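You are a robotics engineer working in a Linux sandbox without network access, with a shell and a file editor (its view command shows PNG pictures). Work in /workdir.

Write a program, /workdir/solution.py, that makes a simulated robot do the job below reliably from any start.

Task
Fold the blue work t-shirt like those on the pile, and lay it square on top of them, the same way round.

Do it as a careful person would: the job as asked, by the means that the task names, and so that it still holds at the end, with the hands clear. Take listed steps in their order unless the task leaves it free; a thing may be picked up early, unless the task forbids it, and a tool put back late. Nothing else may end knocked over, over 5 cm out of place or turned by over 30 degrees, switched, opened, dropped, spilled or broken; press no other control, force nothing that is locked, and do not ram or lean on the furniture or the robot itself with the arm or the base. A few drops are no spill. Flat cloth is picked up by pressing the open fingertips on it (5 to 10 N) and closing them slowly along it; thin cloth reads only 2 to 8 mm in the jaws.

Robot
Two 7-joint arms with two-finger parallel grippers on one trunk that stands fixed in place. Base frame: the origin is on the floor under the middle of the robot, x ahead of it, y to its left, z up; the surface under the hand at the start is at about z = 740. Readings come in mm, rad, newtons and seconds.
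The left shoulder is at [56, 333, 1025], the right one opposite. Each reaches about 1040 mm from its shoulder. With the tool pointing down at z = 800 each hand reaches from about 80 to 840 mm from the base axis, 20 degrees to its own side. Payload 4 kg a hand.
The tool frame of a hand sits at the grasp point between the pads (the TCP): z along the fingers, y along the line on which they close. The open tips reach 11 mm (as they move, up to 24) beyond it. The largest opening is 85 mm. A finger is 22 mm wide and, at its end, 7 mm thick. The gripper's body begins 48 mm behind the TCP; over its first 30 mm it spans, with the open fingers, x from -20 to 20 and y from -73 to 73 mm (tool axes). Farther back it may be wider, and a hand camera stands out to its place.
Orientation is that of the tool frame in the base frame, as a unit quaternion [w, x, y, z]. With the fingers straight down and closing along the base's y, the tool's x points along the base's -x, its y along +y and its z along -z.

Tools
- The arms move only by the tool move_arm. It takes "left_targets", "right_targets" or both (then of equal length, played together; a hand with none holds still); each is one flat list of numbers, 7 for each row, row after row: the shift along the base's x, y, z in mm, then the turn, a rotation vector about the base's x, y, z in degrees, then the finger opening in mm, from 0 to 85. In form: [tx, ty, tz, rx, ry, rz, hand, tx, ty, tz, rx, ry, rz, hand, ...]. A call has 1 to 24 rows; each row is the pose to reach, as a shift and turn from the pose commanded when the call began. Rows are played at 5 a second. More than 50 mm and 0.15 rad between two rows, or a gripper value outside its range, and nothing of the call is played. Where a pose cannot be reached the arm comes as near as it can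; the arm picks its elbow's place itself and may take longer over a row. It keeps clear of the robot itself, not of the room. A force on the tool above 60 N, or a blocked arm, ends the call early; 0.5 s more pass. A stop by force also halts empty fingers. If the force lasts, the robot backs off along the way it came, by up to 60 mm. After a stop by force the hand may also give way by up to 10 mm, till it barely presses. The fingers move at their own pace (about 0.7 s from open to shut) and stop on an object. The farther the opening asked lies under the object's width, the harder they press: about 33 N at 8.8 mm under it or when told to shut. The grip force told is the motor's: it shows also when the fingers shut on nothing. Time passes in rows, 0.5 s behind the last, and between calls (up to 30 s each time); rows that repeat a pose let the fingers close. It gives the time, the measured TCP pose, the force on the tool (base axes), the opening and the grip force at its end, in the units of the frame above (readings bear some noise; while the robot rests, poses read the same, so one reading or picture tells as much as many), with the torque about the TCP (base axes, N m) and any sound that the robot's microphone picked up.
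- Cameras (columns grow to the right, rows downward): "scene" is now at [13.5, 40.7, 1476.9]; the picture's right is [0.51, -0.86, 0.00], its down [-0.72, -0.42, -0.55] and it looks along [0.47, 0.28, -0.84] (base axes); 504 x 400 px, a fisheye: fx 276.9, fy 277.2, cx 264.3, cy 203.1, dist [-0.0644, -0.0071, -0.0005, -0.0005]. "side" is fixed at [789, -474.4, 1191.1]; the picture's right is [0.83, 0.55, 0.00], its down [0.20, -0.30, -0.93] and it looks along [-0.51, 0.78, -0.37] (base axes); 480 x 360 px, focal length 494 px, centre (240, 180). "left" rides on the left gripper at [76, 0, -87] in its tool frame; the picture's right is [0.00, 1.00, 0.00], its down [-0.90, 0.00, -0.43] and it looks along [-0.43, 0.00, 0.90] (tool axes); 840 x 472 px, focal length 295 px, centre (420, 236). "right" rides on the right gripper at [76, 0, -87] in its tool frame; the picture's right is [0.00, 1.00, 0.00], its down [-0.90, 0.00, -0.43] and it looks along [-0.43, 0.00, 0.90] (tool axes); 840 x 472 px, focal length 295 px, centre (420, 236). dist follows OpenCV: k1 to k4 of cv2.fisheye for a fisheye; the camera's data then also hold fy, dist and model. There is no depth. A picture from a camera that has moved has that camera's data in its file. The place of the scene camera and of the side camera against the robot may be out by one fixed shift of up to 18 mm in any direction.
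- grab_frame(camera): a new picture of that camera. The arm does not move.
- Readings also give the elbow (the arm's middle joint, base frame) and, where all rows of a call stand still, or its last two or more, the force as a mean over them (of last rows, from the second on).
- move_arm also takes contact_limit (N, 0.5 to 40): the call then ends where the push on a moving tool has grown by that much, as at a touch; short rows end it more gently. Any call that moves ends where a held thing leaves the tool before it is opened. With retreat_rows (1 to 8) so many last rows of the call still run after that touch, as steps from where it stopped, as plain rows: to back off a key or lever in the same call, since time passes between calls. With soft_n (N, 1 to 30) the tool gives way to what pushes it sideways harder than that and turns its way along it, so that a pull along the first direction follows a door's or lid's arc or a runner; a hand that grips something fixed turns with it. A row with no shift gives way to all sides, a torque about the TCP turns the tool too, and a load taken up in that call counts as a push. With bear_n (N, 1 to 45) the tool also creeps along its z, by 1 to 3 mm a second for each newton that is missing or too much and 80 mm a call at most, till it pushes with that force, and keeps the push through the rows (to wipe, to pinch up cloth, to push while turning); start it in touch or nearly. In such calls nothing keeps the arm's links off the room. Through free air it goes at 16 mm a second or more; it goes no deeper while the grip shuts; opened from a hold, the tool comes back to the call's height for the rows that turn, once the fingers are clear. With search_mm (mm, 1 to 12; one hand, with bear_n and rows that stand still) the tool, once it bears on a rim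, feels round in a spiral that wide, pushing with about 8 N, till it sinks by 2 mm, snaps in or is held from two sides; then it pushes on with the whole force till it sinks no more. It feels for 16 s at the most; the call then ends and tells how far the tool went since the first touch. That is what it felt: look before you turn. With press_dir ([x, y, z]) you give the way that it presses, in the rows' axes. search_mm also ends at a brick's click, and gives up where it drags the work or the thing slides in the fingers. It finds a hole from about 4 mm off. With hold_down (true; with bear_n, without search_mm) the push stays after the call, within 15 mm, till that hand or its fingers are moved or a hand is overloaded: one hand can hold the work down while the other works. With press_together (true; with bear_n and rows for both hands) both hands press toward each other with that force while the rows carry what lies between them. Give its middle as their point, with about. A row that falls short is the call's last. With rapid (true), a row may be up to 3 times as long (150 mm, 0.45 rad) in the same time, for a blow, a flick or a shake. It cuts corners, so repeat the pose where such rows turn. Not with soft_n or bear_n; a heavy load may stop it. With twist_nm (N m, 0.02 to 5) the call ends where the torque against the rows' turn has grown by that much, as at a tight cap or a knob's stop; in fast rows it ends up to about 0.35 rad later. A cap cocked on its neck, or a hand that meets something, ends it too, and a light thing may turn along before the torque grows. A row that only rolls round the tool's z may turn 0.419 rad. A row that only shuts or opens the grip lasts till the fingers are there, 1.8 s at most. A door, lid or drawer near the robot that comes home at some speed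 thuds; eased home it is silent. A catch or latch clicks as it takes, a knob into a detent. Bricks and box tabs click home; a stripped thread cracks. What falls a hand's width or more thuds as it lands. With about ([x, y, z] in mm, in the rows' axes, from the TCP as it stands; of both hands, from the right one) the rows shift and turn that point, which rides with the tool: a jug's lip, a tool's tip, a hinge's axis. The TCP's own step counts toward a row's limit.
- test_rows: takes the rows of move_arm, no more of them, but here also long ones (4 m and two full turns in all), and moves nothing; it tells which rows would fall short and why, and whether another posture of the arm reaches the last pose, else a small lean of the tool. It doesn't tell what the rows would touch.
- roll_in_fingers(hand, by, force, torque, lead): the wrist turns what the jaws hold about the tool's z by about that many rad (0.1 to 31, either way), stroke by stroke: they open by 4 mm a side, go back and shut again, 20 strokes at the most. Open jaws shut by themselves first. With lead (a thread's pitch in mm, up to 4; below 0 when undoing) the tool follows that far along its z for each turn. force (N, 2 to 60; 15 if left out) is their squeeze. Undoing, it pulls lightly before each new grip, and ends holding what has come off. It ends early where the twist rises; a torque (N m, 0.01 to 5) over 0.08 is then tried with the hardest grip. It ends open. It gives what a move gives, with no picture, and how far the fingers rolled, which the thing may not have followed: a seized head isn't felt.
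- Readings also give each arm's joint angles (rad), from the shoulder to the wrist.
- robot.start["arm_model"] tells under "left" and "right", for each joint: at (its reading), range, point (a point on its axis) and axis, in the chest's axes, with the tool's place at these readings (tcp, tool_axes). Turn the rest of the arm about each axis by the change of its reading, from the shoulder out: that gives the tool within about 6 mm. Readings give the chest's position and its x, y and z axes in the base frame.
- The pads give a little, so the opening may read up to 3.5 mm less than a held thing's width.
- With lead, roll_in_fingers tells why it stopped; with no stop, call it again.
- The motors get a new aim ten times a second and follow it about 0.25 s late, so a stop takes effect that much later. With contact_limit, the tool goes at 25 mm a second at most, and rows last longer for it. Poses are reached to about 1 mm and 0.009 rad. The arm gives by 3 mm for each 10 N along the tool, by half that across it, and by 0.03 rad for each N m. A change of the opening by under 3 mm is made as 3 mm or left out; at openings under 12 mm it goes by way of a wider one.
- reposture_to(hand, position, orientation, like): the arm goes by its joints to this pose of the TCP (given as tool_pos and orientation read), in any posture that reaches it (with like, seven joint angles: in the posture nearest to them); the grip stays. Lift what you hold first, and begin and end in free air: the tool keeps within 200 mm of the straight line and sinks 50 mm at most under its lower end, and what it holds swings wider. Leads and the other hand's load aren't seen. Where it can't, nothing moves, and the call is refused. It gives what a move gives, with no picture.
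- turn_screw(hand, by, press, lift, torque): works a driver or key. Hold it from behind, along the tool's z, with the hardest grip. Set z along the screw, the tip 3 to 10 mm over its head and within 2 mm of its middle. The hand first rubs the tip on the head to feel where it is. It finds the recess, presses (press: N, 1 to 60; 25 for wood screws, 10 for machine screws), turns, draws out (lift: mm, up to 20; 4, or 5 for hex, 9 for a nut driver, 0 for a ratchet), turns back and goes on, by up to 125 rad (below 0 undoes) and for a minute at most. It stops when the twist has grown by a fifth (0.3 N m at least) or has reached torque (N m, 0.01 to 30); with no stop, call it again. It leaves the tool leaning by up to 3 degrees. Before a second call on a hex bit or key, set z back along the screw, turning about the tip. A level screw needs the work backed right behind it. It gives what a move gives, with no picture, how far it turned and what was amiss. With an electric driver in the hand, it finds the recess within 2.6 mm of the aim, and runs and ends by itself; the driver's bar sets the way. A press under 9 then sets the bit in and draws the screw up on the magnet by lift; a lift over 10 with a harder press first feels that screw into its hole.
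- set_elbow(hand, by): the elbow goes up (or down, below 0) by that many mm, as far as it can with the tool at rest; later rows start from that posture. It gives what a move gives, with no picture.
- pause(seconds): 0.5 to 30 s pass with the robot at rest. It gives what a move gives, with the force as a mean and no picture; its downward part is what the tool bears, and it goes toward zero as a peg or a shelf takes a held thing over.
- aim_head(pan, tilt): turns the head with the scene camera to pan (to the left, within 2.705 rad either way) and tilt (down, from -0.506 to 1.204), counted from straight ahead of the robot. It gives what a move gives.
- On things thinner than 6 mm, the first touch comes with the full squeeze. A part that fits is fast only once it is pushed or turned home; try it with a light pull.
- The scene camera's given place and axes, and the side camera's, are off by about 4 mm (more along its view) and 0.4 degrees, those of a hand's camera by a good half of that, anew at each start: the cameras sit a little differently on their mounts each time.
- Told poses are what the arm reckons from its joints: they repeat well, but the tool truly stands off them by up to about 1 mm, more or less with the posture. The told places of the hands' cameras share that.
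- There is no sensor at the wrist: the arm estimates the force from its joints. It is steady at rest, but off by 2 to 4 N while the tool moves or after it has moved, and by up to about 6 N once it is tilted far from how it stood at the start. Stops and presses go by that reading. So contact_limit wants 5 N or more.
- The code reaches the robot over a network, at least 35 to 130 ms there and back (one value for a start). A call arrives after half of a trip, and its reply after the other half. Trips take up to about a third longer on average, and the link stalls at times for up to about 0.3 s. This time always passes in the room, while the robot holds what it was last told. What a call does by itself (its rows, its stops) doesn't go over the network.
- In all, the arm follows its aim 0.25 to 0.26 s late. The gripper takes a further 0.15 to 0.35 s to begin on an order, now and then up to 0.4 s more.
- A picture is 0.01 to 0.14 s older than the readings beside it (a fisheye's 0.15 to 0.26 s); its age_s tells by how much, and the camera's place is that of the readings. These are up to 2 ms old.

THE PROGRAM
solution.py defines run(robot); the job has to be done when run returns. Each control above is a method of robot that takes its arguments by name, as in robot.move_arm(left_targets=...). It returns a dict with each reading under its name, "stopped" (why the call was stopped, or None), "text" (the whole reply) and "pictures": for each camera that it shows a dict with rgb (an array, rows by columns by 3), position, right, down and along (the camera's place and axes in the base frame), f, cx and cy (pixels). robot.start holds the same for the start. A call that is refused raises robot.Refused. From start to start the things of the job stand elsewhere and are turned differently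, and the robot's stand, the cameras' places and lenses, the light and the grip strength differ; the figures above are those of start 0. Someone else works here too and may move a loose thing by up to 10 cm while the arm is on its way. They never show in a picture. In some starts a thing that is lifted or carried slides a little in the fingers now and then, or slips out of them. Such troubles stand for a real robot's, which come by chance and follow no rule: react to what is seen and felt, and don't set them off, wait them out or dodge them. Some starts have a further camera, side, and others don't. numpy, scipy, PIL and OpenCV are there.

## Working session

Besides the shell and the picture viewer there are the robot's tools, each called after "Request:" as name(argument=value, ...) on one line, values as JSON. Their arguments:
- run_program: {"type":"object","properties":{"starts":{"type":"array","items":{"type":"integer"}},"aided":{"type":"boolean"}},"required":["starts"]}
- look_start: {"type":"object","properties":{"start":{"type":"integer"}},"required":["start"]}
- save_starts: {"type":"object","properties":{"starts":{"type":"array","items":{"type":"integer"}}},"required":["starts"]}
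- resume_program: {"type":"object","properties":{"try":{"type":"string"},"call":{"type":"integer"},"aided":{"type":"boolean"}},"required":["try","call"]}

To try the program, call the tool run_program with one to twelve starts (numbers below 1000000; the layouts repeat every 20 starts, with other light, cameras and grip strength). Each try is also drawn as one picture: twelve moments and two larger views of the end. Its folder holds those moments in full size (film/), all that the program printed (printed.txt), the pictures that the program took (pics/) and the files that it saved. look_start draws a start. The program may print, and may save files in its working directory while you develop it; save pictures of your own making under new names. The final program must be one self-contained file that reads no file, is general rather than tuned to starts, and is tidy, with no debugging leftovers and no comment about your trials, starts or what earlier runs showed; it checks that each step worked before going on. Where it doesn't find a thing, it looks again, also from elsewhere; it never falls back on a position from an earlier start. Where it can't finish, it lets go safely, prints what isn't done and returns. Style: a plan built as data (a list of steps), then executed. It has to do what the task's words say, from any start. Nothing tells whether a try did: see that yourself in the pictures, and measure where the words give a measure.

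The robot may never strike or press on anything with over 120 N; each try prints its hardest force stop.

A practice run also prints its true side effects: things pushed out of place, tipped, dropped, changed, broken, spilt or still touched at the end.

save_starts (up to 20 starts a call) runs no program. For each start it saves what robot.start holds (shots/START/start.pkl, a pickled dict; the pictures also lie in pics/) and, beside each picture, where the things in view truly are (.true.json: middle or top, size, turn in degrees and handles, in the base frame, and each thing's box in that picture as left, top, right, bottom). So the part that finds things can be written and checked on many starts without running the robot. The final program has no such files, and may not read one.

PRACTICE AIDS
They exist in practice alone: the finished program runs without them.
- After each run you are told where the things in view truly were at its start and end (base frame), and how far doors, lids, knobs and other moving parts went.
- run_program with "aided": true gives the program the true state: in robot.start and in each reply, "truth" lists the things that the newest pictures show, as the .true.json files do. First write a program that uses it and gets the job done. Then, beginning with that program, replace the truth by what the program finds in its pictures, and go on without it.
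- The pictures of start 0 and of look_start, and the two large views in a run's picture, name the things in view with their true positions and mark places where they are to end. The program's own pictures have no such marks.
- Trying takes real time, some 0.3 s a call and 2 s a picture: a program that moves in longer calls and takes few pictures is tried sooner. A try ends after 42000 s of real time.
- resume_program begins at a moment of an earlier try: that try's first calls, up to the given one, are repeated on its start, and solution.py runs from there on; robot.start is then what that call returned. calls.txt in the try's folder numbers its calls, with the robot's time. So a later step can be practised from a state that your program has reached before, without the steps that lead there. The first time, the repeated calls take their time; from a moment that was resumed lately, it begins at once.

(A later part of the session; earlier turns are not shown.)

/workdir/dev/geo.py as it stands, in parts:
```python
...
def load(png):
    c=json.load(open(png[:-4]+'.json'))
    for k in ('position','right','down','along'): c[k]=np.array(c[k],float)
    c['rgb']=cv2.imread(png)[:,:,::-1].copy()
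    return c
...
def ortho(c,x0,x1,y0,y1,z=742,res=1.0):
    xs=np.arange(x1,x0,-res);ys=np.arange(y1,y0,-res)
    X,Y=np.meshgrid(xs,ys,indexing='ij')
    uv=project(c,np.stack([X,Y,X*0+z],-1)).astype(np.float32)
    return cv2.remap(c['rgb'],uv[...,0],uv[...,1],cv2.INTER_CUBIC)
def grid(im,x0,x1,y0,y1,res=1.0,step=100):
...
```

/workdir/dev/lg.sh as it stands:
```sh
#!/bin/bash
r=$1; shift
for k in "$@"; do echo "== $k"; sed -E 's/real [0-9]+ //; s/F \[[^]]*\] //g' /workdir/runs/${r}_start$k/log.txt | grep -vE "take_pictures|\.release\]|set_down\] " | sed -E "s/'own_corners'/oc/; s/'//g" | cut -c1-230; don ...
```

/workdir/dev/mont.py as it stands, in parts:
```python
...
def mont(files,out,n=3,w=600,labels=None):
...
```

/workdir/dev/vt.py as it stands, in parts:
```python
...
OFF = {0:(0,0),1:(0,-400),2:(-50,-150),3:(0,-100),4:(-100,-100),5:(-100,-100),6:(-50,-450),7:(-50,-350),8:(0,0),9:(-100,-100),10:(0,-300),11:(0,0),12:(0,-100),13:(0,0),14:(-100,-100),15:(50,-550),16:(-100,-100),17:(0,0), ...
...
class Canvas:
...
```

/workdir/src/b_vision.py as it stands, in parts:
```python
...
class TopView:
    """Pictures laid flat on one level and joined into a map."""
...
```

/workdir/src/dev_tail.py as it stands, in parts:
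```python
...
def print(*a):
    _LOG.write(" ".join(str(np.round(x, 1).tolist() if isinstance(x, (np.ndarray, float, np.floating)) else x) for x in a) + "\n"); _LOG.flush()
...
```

```bash
cd /workdir && cat > dev/looks.py <<'E'
# usage: looks.py RUN cols width start[:from[:to]]...   mosaics of each look, in the T frame
exec(open('/workdir/dev/vt.py').read())
def looks(run,k):
    fs=[f for f in sorted(glob.glob(f'/workdir/runs/{run}_start{k}/pics/*_right.json')) if '/000_' not in f]
    fs=[f for f in fs if json.load(open(f))['position'][2]>1290]
    return [(fs[i].split('/')[-1][:3],[geo.load(f[:-5]+'.png') for f in fs[i:i+2]]) for i in range(0,len(fs)-1,2)]
if __name__=='__main__':
    run,n,w=sys.argv[1],int(sys.argv[2]),int(sys.argv[3]); ims=[];lab=[]
    for a in sys.argv[4:]:
        a=[int(x) for x in a.split(':')]; k=a[0]; dx,dy=OFF[k%20]
        for name,P in looks(run,k)[(a[1] if len(a)>1 else 4):(a[2] if len(a)>2 else None)]:
            pile=P[0]['position'][1]-dy<-100 and OFF[k%20][1]>-560 and abs(P[0]['position'][1]-70)>5
            y=P[0]['position'][1]-dy if pile else 85
            v=TopView(P,795 if pile else 745); c=Canvas(v.rgb,220+dx,1010+dx,y-400+dy,y+400+dy,1.0,0.7)
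            ims.append(geo.grid(c.im[:,:,::-1],220,1010,y-400,y+400,1.0)); lab.append(f'{k}:{name}')
        while len(ims)%n and os.environ.get('PAD'): ims.append(ims[-1]*0); lab.append('')
    mont(ims,'/workdir/v/m.png',n,w,lab)
E
PAD=1 python3 dev/looks.py 020 7 285 60 64 63 62 65 68; for k in 60 64 63 62 65 68; do echo "== $k $(grep -o 'real [0-9]* t [0-9.]*' runs/020_start$k/log.txt | tail -1)"; grep -vE "^[0-9]+ \[|truth|^step" runs/020_start$k/log.txt | cut -c1-200; done
```

```text
== 60 real 4222 t 235.9
variant 60 {'MODE': 'B'}
body [376.0, 122.0] -10.3 [281.0, 147.6] -11.0 672.0
excess left 215.0 24.6
excess right 70.0 -8.8
excess left 110.0 12.8
excess right 420.0 -9.5
shoulders [[55.0, 125.0], [26.0, -116.0]]
trouble: the cloth slipped from the left hand
not done: lay the shirt on the pile; put the pile back in its place
== 64 real 5160 t 273.2
variant 64 {'MODE': 'B', 'NARROW': 28}
no collar
body [227.6, 44.9] -12.3 [220.0, 54.1] -13.0 633.3
excess left 255.0 23.2
excess right 100.0 30.6
excess left 435.0 11.9
excess right 200.0 21.0
shoulders [[52.0, 122.0], [49.0, -99.0]]
done
== 63 real 4209 t 220.4
variant 63 {'MODE': 'B', 'CORNERS': False}
body [334.0, 52.0] -13.2 [281.5, 37.6] -11.0 672.0
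shoulders [[48.0, 131.5], [38.0, -114.0]]
done
== 62 real 4490 t 252.0
variant 62 {'MODE': 'J', 'DEEP': [{'side': 0, 'tilt': 14, 'depth': 32, 'press': 8}, {'side': 0, 'tilt': 8, 'depth': 45, 'press': 14}]}
body [330.0, 16.0] -14.5 [239.3, -15.3] -10.0 674.0
excess left 255.0 20.4
excess right 470.0 7.6
excess left 490.0 16.9
excess right 475.0 7.7
shoulders [[58.0, 131.0], [17.0, -103.0]]
trouble: the cloth slipped from the left hand
not done: lay the shirt on the pile; put the pile back in its place
== 65 real 5350 t 286.4
variant 65 {'MODE': 'J', 'DEEP': [{'side': 1, 'tilt': 14, 'depth': 32, 'press': 8}, {'side': 1, 'tilt': 8, 'depth': 45, 'press': 14}]}
body [252.0, 11.0] -10.9 [220.0, 35.4] -12.5 630.0
excess left 365.0 5.0
excess right 70.0 20.0
excess left 360.0 5.1
excess right 290.0 1.2
shoulders [[47.0, 117.0], [43.0, -104.0]]
hem 291.2 [[623.0, 45.0, 787.0], [579.0, -182.0, 757.0], [293.0, -185.0, 931.0], [420.0, 34.0, 907.0]]
pack [500.8, -33.1] -13.4 317.0 305.0
deep {'side': 1, 'tilt': 14, 'depth': 32, 'press': 8} {'left': (6.8, 10.4), 'right': (5.5, 9.1)}
deep {'side': 1, 'tilt': 8, 'depth': 45, 'press': 14} {'right': (4.8, 8.8)}
done
== 68 real 5540 t 309.2
variant 68 {'MODE': 'J', 'DEEP': [{'side': 1, 'tilt': 40, 'depth': 40, 'press': 5, 'scoop': 30}, {'side': 1, 'tilt': 22, 'depth': 40, 'press': 8}]}
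body [347.0, 162.0] -13.8 [283.2, 149.7] -11.5 672.0
excess left 155.0 13.3
excess right 345.0 14.7
excess left 100.0 15.7
excess right 275.0 10.5
shoulders [[47.0, 117.0], [29.0, -118.0]]
hem 299.4 [[709.0, 156.0, 789.0], [686.0, -5.0, 786.0], [460.0, 34.0, 917.0], [459.0, 175.0, 925.0]]
pack [604.5, 99.1] -13.4 337.0 318.0
deep {'side': 1, 'tilt': 40, 'depth': 40, 'press': 5, 'scoop': 30} {'left': (6.1, 18.3), 'right': (7.2, 18.8)}
deep {'side': 1, 'tilt': 22, 'depth': 40, 'press': 8} {'left': (4.3, 28.2)}
done
```

View /workdir/v/m.png

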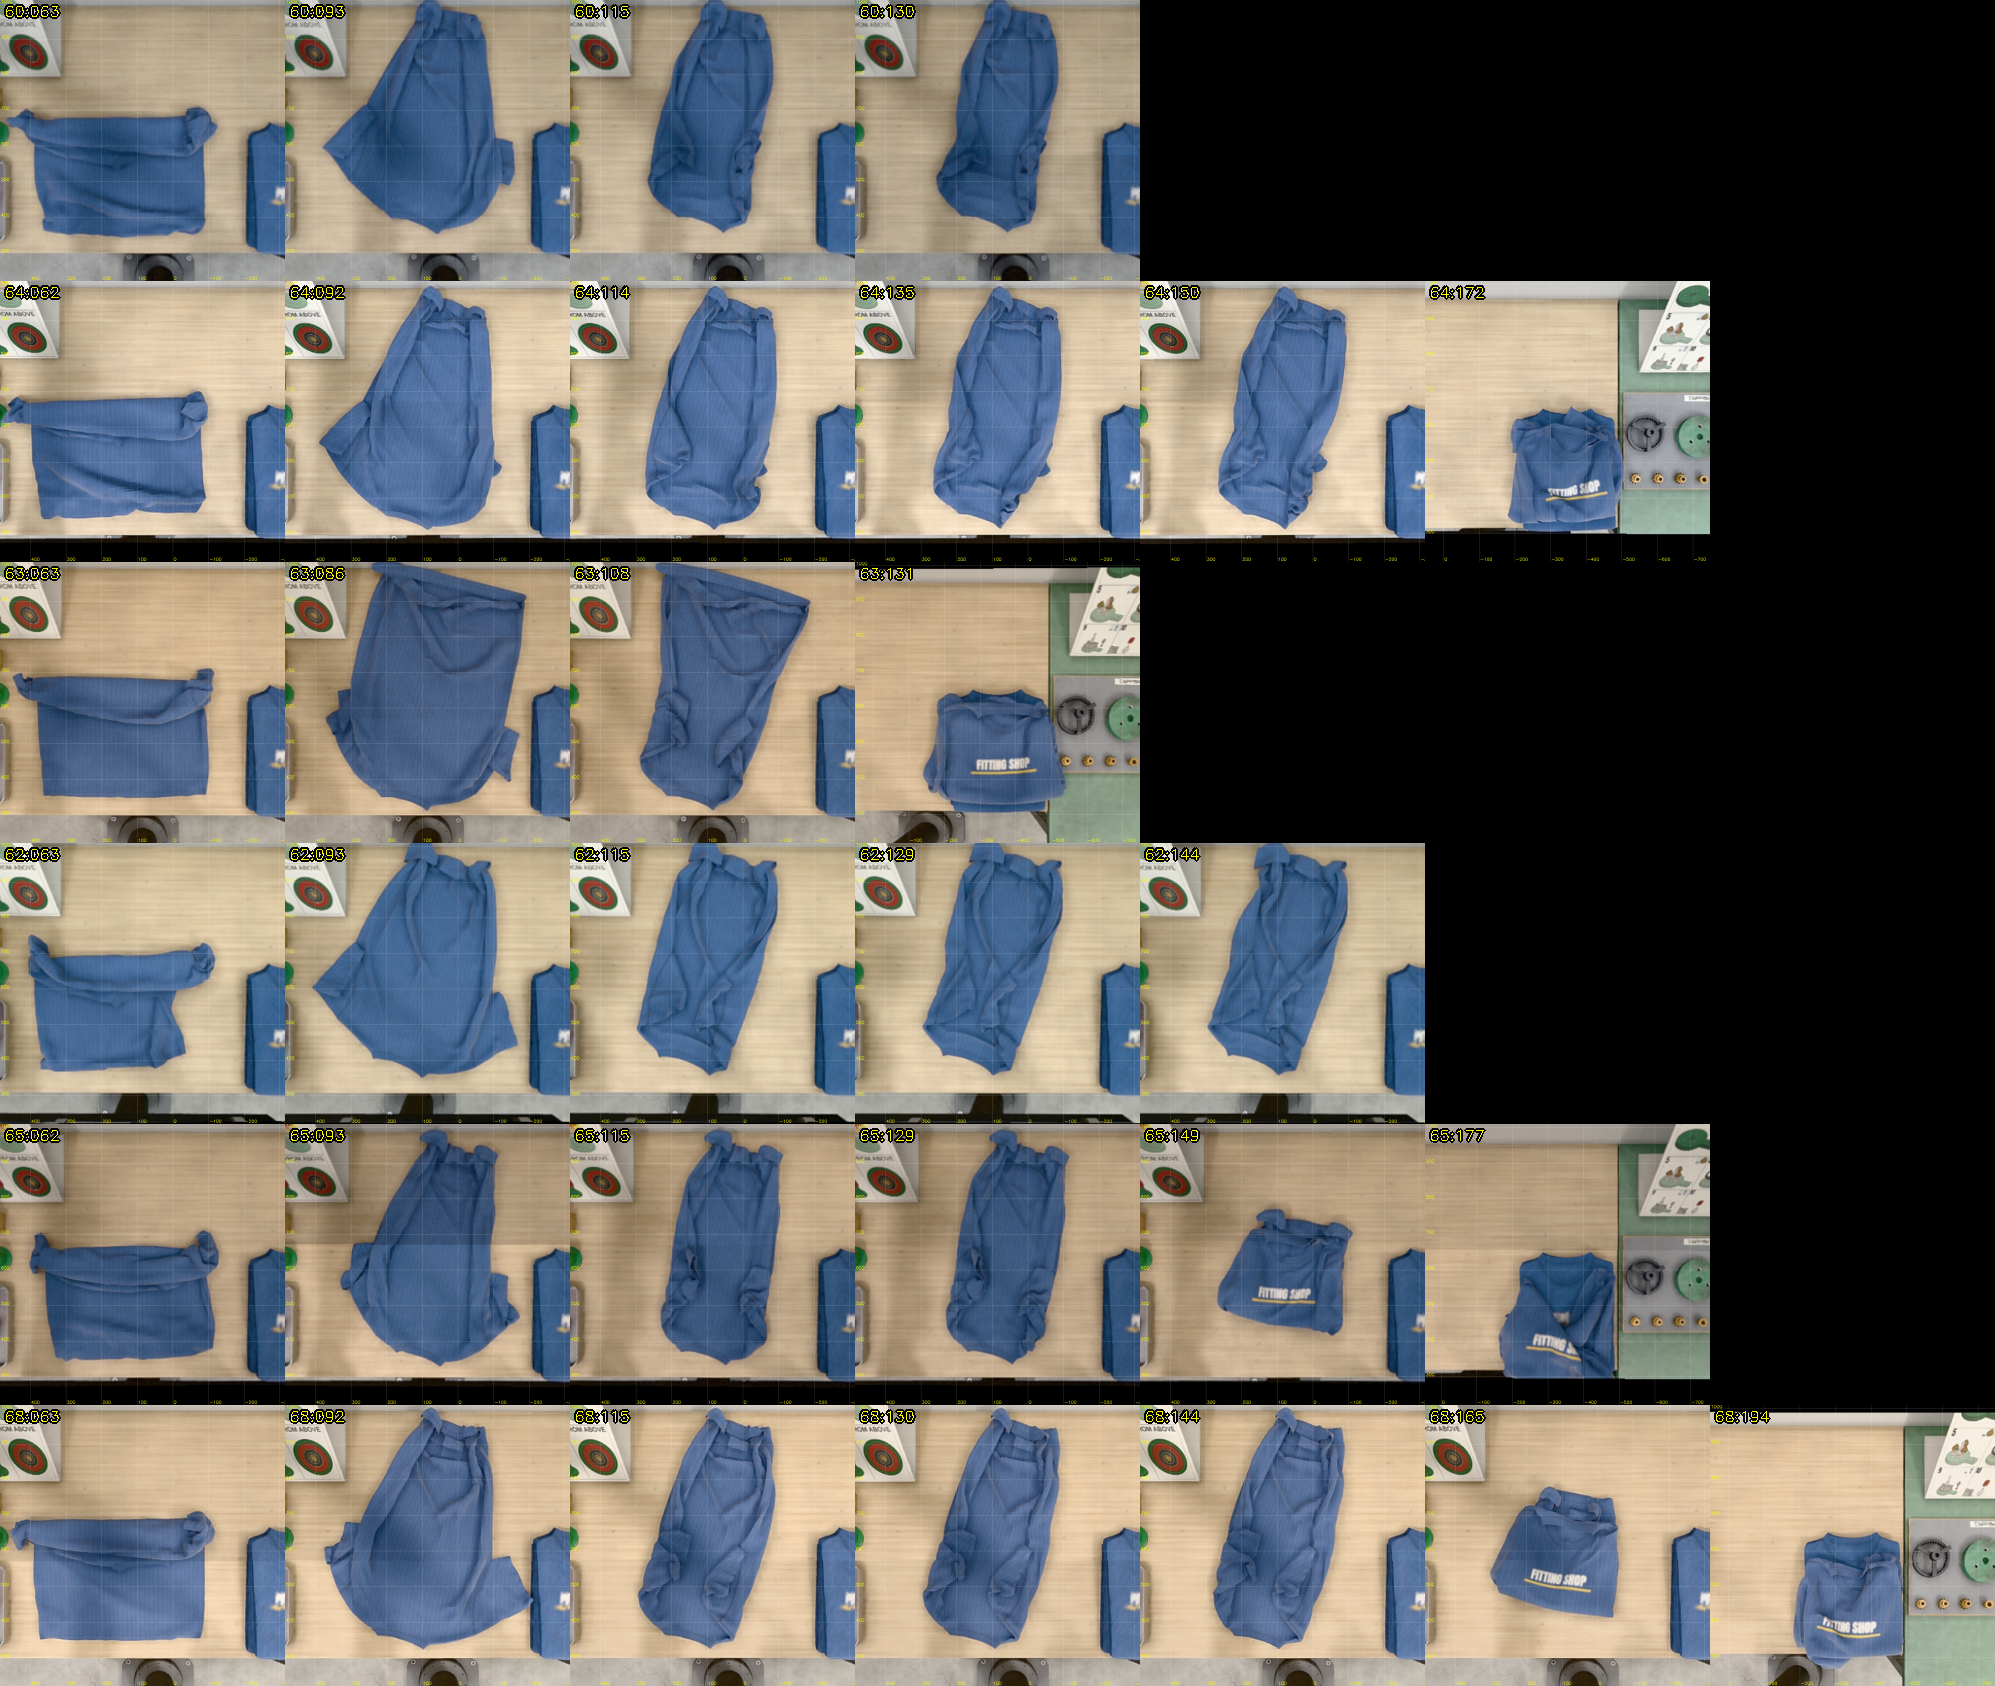

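```bash
cd /workdir && cat > /tmp/a.py <<'E'
exec(open('/workdir/dev/vt.py').read())
ims=[];lab=[]
def crop(f):
    im=cv2.imread(f); b,g,r=[im[...,i].astype(int) for i in range(3)]
    m=(b>r+25)&(b>g); m=ndimage.binary_opening(m,iterations=3); ys,xs=np.nonzero(m); cy,cx=int(np.median(ys)),int(np.median(xs))
    y0=np.clip(cy-140,0,120);x0=np.clip(cx-140,0,224); return im[y0:y0+280,x0:x0+280]
for k in (63,64,68):
    fs=[f for f in sorted(glob.glob(f'/workdir/runs/020_start{k}/pics/*_scene.png')) if '/000_' not in f]
    print(k,[f[-13:-10] for f in fs])
    for f in fs[-3:]: ims.append(crop(f)); lab.append(f'{k}:{f[-13:-10]}')
    dx,dy=OFF[k%20]
    f=sorted(glob.glob(f'/workdir/runs/020_start{k}/pics/*_right.png'))[-2]
    im=geo.ortho(geo.load(f),220+dx,720+dx,-352-250+dy,-352+250+dy,795,1); ims.append(geo.grid(im,220,720,-352-250,-352+250,1,50)); lab.append('end')
mont(ims,'/workdir/v/m.png',4,470,lab)
E
python3 /tmp/a.py; bash dev/lg.sh 020 63 60 | grep -A14 "step: lay the shirt" | cut -c1-190
```

```text
63 ['076', '078', '121', '123', '125']
64 ['075', '077', '163', '165', '167']
68 ['076', '078', '157', '158', '187', '189']
step: lay the shirt on the pile
shoulders [[48.0, 131.5], [38.0, -114.0]]
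93 [set_down.touch_down] t 188.1 TOUCH | l [416, 169, 744] lean 8 w 37.3 g 0.1
94 [set_down.touch_down] t 190.1 TOUCH | r [352, -70, 745] lean 8 w 36.0 g 0.0
95 [take_edge.sweep_shut] t 192.2  | l [432, 165, 744] lean 8 w 3.6 g 5.0 | r [366, -73, 745] lean 8 w 4.0 g 17.4
96 [lay_on_pile.carry] t 197.2  | l [593, 127, 1397] lean 44 w 2.0 g 45.7 | r [537, -114, 1395] lean 40 w 3.6 g 15.8
98 [lay_on_pile.carry] t 202.4  | l [568, -330, 1392] lean 72 w 2.0 g 45.4 | r [571, -577, 1391] lean 43 w 3.6 g 15.6
100 [lay_on_pile.carry] t 206.4  | l [282, -331, 1096] lean 20 w 2.0 g 44.0 | r [284, -579, 1095] lean 1 w 3.6 g 14.9
102 [lay_on_pile.carry] t 210.4  | l [597, -330, 805] lean 28 w 2.0 g 44.9 | r [600, -577, 804] lean 1 w 3.6 g 15.4
103 [lay_on_pile.finish] t 211.8  | l [598, -330, 804] lean 28 w 30.1 g 0.2 | r [600, -577, 804] lean 1 w 30.4 g 0.1
104 [lay_on_pile.finish] t 213.3  | l [623, -329, 914] lean 34 w 30.1 g 0.0 | r [625, -577, 914] lean 1 w 30.4 g 0.1
     truth {centre: [469, -448, 786], top_z: 828, oc: [[626, -302, 741], [573, -475, 783], [391, -624, 777], [419, -281, 741]], neck: [583, -471, 803]} pic 108
step: put the pile back in its place
done
== 60
--
step: lay the shirt on the pile
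shoulders [[55.0, 125.0], [26.0, -116.0]]
112 [set_down.touch_down] t 225.4 TOUCH | l [459, 235, 744] lean 8 w 34.5 g 0.6
113 [set_down.touch_down] t 227.6 TOUCH | r [387, 0, 744] lean 8 w 36.3 g 0.0
114 [take_edge.sweep_shut] t 229.8  | l [474, 232, 744] lean 8 w 6.0 g 2.4 | r [403, -1, 745] lean 8 w 2.7 g 27.0
115 [lay_on_pile.carry] t 231.3 stopped in row 4 (left hand): the held thing left the tool; the commanded pose i | l [489, 230, 860] lean 0 w 0.0 g 19.4 | r [446, -11, 859] lean 0 w 2.7 g 26
trouble: the cloth slipped from the left hand
117 [run.let_go] t 233.5  | r [547, 136, 832] lean 1 w 2.7 g 26.6 right hand out of reach, approached as far as the arm can: row 6 (row 6: the arm would meet the other arm; short by 29.0 mm 
118 [run.let_go] t 234.9  | l [489, 230, 860] lean 0 w 39.9 g 0.1 | r [546, 135, 832] lean 0 w 39.6 g 0.1
119 [run.let_go] t 235.9  | l [489, 230, 864] lean 1 w 39.9 g 0.1 | r [547, 135, 865] lean 0 w 39.6 g 0.0
not done: lay the shirt on the pile; put the pile back in its place
```

View /workdir/v/m.png

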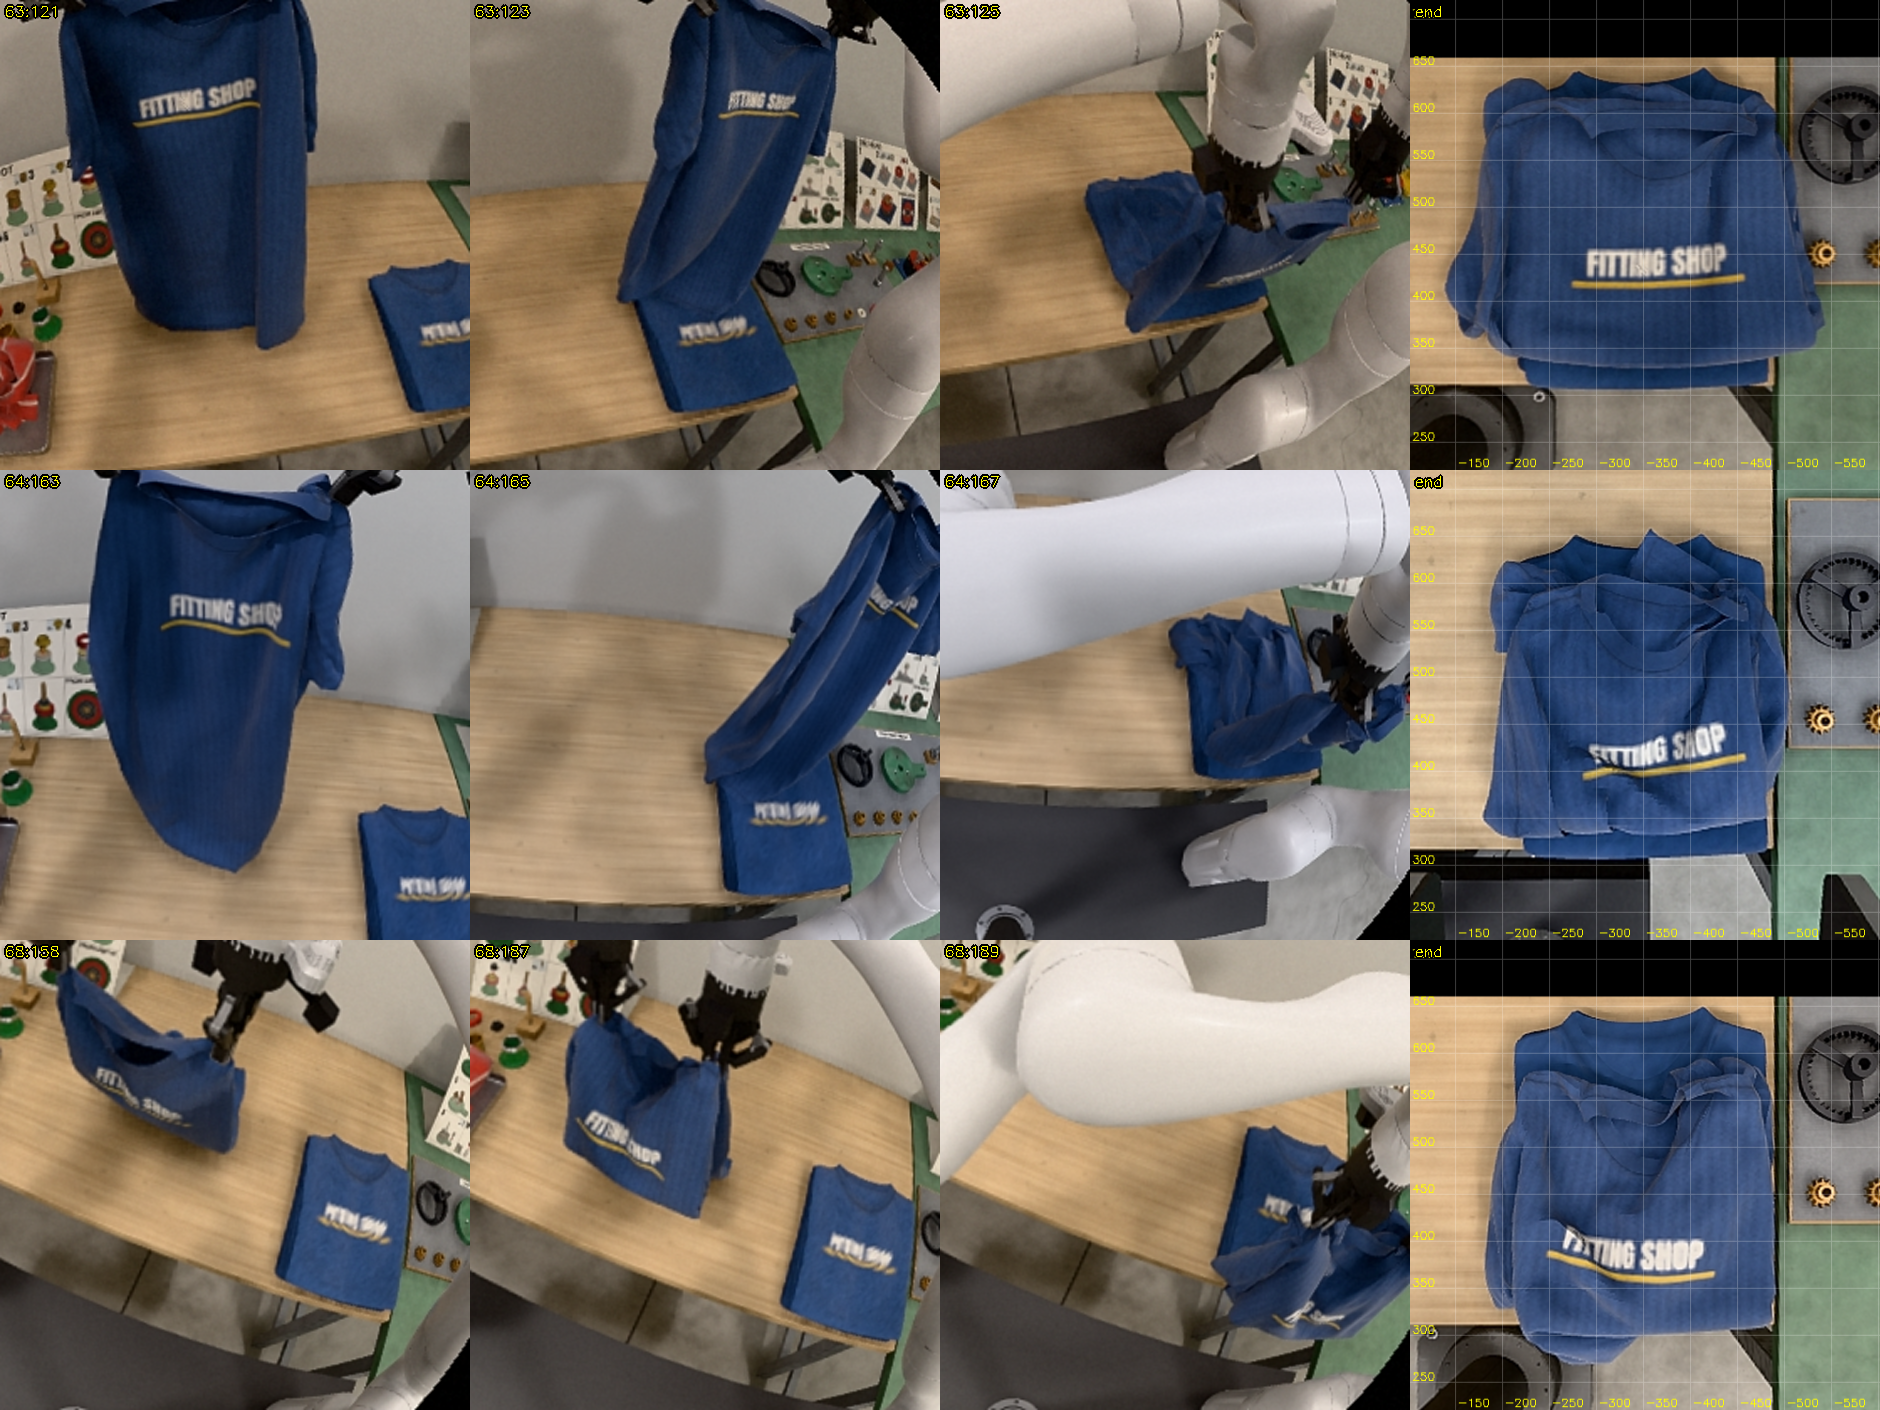

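```bash
cd /workdir; ls; ls runs; wc -l src/* old/*; cat src/a_base.py
```

```text
dev
old
pics
runs
shots
solution.py
src
start0
v
002_start0
003_start0
003_start12
003_start17
003_start3
004_start0
004_start11
004_start12
004_start13
004_start17
004_start3
004_start4
004_start8
005_start0
005_start11
005_start12
005_start13
005_start17
005_start8
006_start0
006_start11
006_start12
006_start13
006_start17
006_start8
007_start0
007_start10
007_start11
007_start12
007_start13
007_start17
007_start2
007_start3
007_start4
007_start5
007_start8
007_start9
008_start12
009_start4
010_start4
011_start4
012_start4
013_start10
013_start15
013_start6
014_start0
014_start10
014_start12
014_start13
014_start4
014_start6
015_start4
016_start0
016_start1
016_start10
016_start11
016_start2
016_start3
016_start4
016_start5
016_start6
016_start7
016_start8
016_start9
017_start21
017_start22
017_start25
017_start27
017_start28
017_start29
017_start31
017_start35
017_start36
017_start37
017_start38
017_start39
018_start40
018_start41
018_start42
018_start44
018_start52
018_start59
020_start60
020_start62
020_start63
020_start64
020_start65
020_start68
  280 src/a_base.py
  119 src/b_vision.py
  492 src/c_steps.py
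   44 src/dev_tail.py
   13 src/t_survey.py
    8 src/variants.py
  459 old/c_steps_018.py
 1415 total
"""Fold the crumpled t-shirt like those on the pile and lay it on top of them.

The shirt is opened by its sleeves, laid out face down by its hem, folded in at
the sides and in half, turned on the table, and carried by its fold to the pile,
where it comes down face up.

Places are those of the fingertips in the base frame, in mm. Angles are in degrees.
"""
from collections import Counter, namedtuple

import cv2
import numpy as np
from scipy import ndimage
from scipy.spatial.transform import Rotation

HANDS = ("left", "right")
SIDE = {"left": 1, "right": -1}

# The robot.
SHOULDER = {"left": np.array([60.0, 330, 1025]), "right": np.array([60.0, -330, 1025])}
UPPER_ARM, FOREARM, HAND = 421.0, 314.0, 332.0
TIP = 22.0                  # from the TCP to the ends of nearly shut fingers
NEAREST_X = 230.0           # a low hand comes no closer to the trunk than this
EASY_POSTURE = [0, 0.4, 0, 1.4, 0, 1.3, 0]
TOOL_DOWN = Rotation.from_quat([1, 0, 0, 0])
NOMINAL_TABLE = 740.0


class Trouble(Exception):
    """A step did not work. If back_to names an earlier step, the work goes on from there."""

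    def __init__(self, why, back_to=None):
        super().__init__(why)
        self.back_to = back_to


class Slipped(Trouble):
    """The cloth left a hand that was to hold it."""


# ------------------------------------------------------------------ geometry

def unit(vector):
    return np.asarray(vector, float) / np.linalg.norm(vector)


def heading(vector):
    return np.degrees(np.arctan2(vector[1], vector[0]))


def toward(angle):
    return np.array([np.cos(np.radians(angle)), np.sin(np.radians(angle))])


def wrapped(angle):
    return (angle + 180) % 360 - 180


def lifted(place, z):
    return np.array([place[0], place[1], z], float)


class Frame:
    """A place and a heading on the table: u runs along the heading, v to its left."""

    def __init__(self, origin, angle):
        self.origin, self.angle = np.array(origin[:2], float), angle
        self.u, self.v = toward(angle), toward(angle + 90)

    def at(self, u, v=0.0):
        return self.origin + np.multiply.outer(u, self.u) + np.multiply.outer(v, self.v)

    def local(self, points):
        return (np.asarray(points)[..., :2] - self.origin) @ np.c_[self.u, self.v]

    def moved(self, u, v=0.0, turn=0.0):
        return Frame(self.at(u, v), self.angle + turn)

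    def part_way(self, other, share):
        return Frame(self.origin + share * (other.origin - self.origin), self.angle + share * (other.angle - self.angle))


def bearing(hand, place):
    return heading(np.asarray(place)[:2] - SHOULDER[hand][:2])


def distance(hand, place):
    return np.linalg.norm(np.asarray(place)[:2] - SHOULDER[hand][:2])


def needed_lean(hand, tip):
    """The least lean of the tool, away from the shoulder, that lets the arm reach the tip."""
    lean = np.radians(np.arange(-40, 100, 0.25))
    out = distance(hand, tip) - HAND * np.sin(lean)
    up = tip[2] - SHOULDER[hand][2] + HAND * np.cos(lean)
    span = np.hypot(out, up)
    opening = np.arccos(np.clip((span ** 2 + FOREARM ** 2 - UPPER_ARM ** 2) / (2 * span * FOREARM), -1, 1))
    wrist_bend = np.arctan2(up, out) - opening - lean + np.pi / 2
    cost = (0.05 * np.abs(np.degrees(lean)) + np.maximum(span - 700, 0) + np.maximum(300 - span, 0)
            + 300 * np.maximum(np.abs(wrist_bend) - 1.8, 0))
    return np.degrees(lean[np.argmin(cost)])


def leaning(direction, lean):
    """The turn that swings a hanging tool's tip toward a heading."""
    return Rotation.from_rotvec(np.radians(lean) * lifted(toward(direction - 90), 0))


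def natural_pose(hand, tip, yaw):
    """Fingers down, the camera toward yaw, leaning only as far as the reach asks."""
    return leaning(bearing(hand, tip), needed_lean(hand, tip)) * pitched(yaw, 0)


def pitched(yaw, pitch, tilt=0.0):
    """Pitch swings the tip toward yaw; tilt swings it to the left of that, along the line of closing."""
    angles = np.stack(np.broadcast_arrays(yaw, -pitch, tilt), -1)
    return Rotation.from_euler("ZYX", angles, degrees=True) * TOOL_DOWN


def level_pose(hand, tip, yaw, freedom, tilt=0.0):
    """A pose that reaches the tip with both fingertips at one height but for the tilt, and its yaw."""
    yaws, pitches = (grid.ravel() for grid in np.meshgrid(yaw + np.arange(-freedom, freedom + 1, 3.0),
                                                          np.arange(-60, 61, 1.0)))
    poses = pitched(yaws, pitches, tilt)
    span = np.linalg.norm(tip - poses.apply([0, 0, HAND]) - SHOULDER[hand], axis=-1)
    cost = (np.abs(pitches) + np.maximum(np.abs(pitches) - 25, 0) + 0.4 * np.abs(yaws - yaw)
            + 10 * np.maximum(span - 712, 0) + 10 * np.maximum(280 - span, 0))
    best = np.argmin(cost)
    return poses[best], yaws[best]


# -------------------------------------------------------------------- motion

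# A waypoint; what is left out stays. Without a pose the tool takes its natural one.
Way = namedtuple("Way", "tip yaw opening pose", defaults=(None,) * 4)


class Arms:
    """Moves the fingertips through waypoints and keeps track of what they hold."""

    def __init__(self, robot):
        self.robot, self.reading = robot, robot.start
        self.at = {}
        self.holding = set()
        for hand in HANDS:
            tip, pose = self.measured(hand)
            self.at[hand] = Way(tip, heading(pose.apply([1, 0, 0])), min(85.0, self.width(hand)), pose)

    def measured(self, hand):
        w, x, y, z = self.reading[hand + "_orientation"]
        pose = Rotation.from_quat([x, y, z, w])
        return np.array(self.reading[hand + "_tool_pos"], float) + pose.apply([0, 0, TIP]), pose

    def width(self, hand):
        return self.reading[hand + "_grip_width"]

    def squeeze(self, hand):
        return self.reading[hand + "_finger_force"]

    def tip(self, hand):
        return self.at[hand].tip

    def shifted(self, hand, shift):
        return Way(self.tip(hand) + shift, pose=self.at[hand].pose)

    def raised(self, hand, by):
        return Way(self.tip(hand) + [0, 0, by])

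    def _take_measured(self, hand):
        tip, pose = self.measured(hand)
        self.at[hand] = self.at[hand]._replace(tip=tip, pose=pose)

    @staticmethod
    def _leg(hand, start, way):
        """The way from one waypoint to the next, as a function of the share that is done."""
        tip, yaw, opening = (old if new is None else new for old, new in zip(start[:3], way[:3]))
        first = (start.pose * natural_pose(hand, start.tip, start.yaw).inv()).as_rotvec()
        last = np.zeros(3) if way.pose is None else (way.pose * natural_pose(hand, tip, yaw).inv()).as_rotvec()

        def at(share):
            now = [old + share * (new - old) for old, new in zip(start[:3], (np.asarray(tip, float), yaw, opening))]
            extra = Rotation.from_rotvec((1 - share) * first + share * last)
            return Way(*now, extra * natural_pose(hand, now[0], now[1]))
        return at

    def _rows(self, ways, step):
        """Cuts the hands' ways into rows of equal number, none longer than step."""
        rows = {hand: [self.at[hand]] for hand in ways}
        shares = np.linspace(0, 1, 25)
        for i in range(max(map(len, ways.values()))):
            legs = {hand: self._leg(hand, rows[hand][-1], way[min(i, len(way) - 1)]) for hand, way in ways.items()}
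            effort = np.full(len(shares) - 1, 1e-6)
            for leg in legs.values():
                points = [leg(share) for share in shares]
                poses = Rotation.concatenate([point.pose for point in points])
                tcps = np.array([point.tip for point in points]) - poses.apply([0, 0, TIP])
                effort = np.max([effort, (poses[1:] * poses[:-1].inv()).magnitude() / 0.13,
                                 np.linalg.norm(np.diff(tcps, axis=0), axis=1) / step], axis=0)
            done = np.r_[0, np.cumsum(effort)]
            count = max(1, int(np.ceil(done[-1] - 1e-3)))
            for share in np.interp(np.arange(1, count + 1) / count * done[-1], done, shares):
                for hand, leg in legs.items():
                    rows[hand].append(leg(share))
        return {hand: way[1:] for hand, way in rows.items()}

    def _play(self, rows, **options):
        for hand, ways in rows.items():
            now = self.at[hand]
            origin = now.tip - now.pose.apply([0, 0, TIP])
            numbers = [np.r_[way.tip - way.pose.apply([0, 0, TIP]) - origin,
                             (way.pose * now.pose.inv()).as_rotvec(degrees=True),
                             np.clip(way.opening, 0, 85)] for way in ways]
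            options[hand + "_targets"] = np.round(numbers, 3).ravel().tolist()
        self.reading = self.robot.move_arm(**options)
        stopped, missed = self.reading["stopped"], 0.0
        for hand, ways in rows.items():
            self.at[hand] = ways[-1]
            off = np.linalg.norm(self.measured(hand)[0] - ways[-1].tip)
            if stopped or "bear_n" in options or off > 12:
                self._take_measured(hand)
            missed = max(missed, off)
        lost = {hand for hand in self.holding if self.width(hand) < 0.4}
        if lost:
            self.holding -= lost
            raise Slipped("the cloth slipped from the %s hand" % " and the ".join(sorted(lost)))
        if "contact_limit" not in options and (stopped or missed > 40):
            raise Trouble("an arm did not get through (%s)" % (stopped or "%.0f mm short" % missed))
        return bool(stopped)

    def move(self, ways, step=45.0, rest=0, **options):
        """Plays the hands' waypoints together. Tells whether a touch ended the move."""
        rows = self._rows({hand: way if isinstance(way, list) else [way] for hand, way in ways.items()}, step)
        rows = {hand: way + way[-1:] * rest for hand, way in rows.items()}
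        return any(self._play({hand: way[i:i + 24] for hand, way in rows.items()}, **options)
                   for i in range(0, max(map(len, rows.values())), 24))

    def set_fingers(self, hands, opening, **options):
        if opening > 0:
            self.holding -= set(hands)
        self._play({hand: [self.at[hand]._replace(opening=opening)] for hand in hands}, **options)

    def sweep_shut(self, shifts, **options):
        """Shuts the fingers slowly while each hand goes by its shift."""
        shares = np.minimum(np.arange(1, 9) / 5, 1)
        self._play({hand: [self.at[hand]._replace(tip=self.tip(hand) + share * shift,
                                                  opening=(1 - share) * self.at[hand].opening) for share in shares]
                    for hand, shift in shifts.items()}, **options)

    def touch_down(self, hand, lowest):
        """Lowers the hand till it touches. Tells whether it did."""
        return self.move({hand: self.shifted(hand, [0, 0, lowest - self.tip(hand)[2]])}, step=10, contact_limit=5)

    def unwind(self, hand, way):
        """Brings an empty hand to a waypoint by its joints, into an easy posture."""
        pose = natural_pose(hand, way.tip, way.yaw) if way.pose is None else way.pose
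        x, y, z, w = pose.as_quat().tolist()
        self.reading = self.robot.reposture_to(hand=hand, position=(way.tip - pose.apply([0, 0, TIP])).tolist(),
                                               orientation=[w, x, y, z], like=EASY_POSTURE)
        self.at[hand] = self.at[hand]._replace(yaw=way.yaw)
        self._take_measured(hand)

    def is_wound_up(self, hand):
        joints = self.reading[hand + "_joint angles"]
        return max(abs(joints[0]), abs(joints[2]), abs(joints[4])) > 2 or joints[1] < -0.6

    def picture(self, camera):
        return self.robot.grab_frame(camera=camera)["pictures"][camera]


def parked(hand):
    return Way(lifted(SHOULDER[hand][:2] + 430 * toward(40 * SIDE[hand]), 1100), 0)


def looking(y, pitch):
    """The right hand high over the table, with its camera facing down."""
    pose = pitched(0, pitch)
    wrist = SHOULDER["right"] + [260, np.clip(y - SHOULDER["right"][1], -400, 400), 505]
    return Way(wrist + pose.apply([0, 0, HAND]), 0, 85, pose)
```

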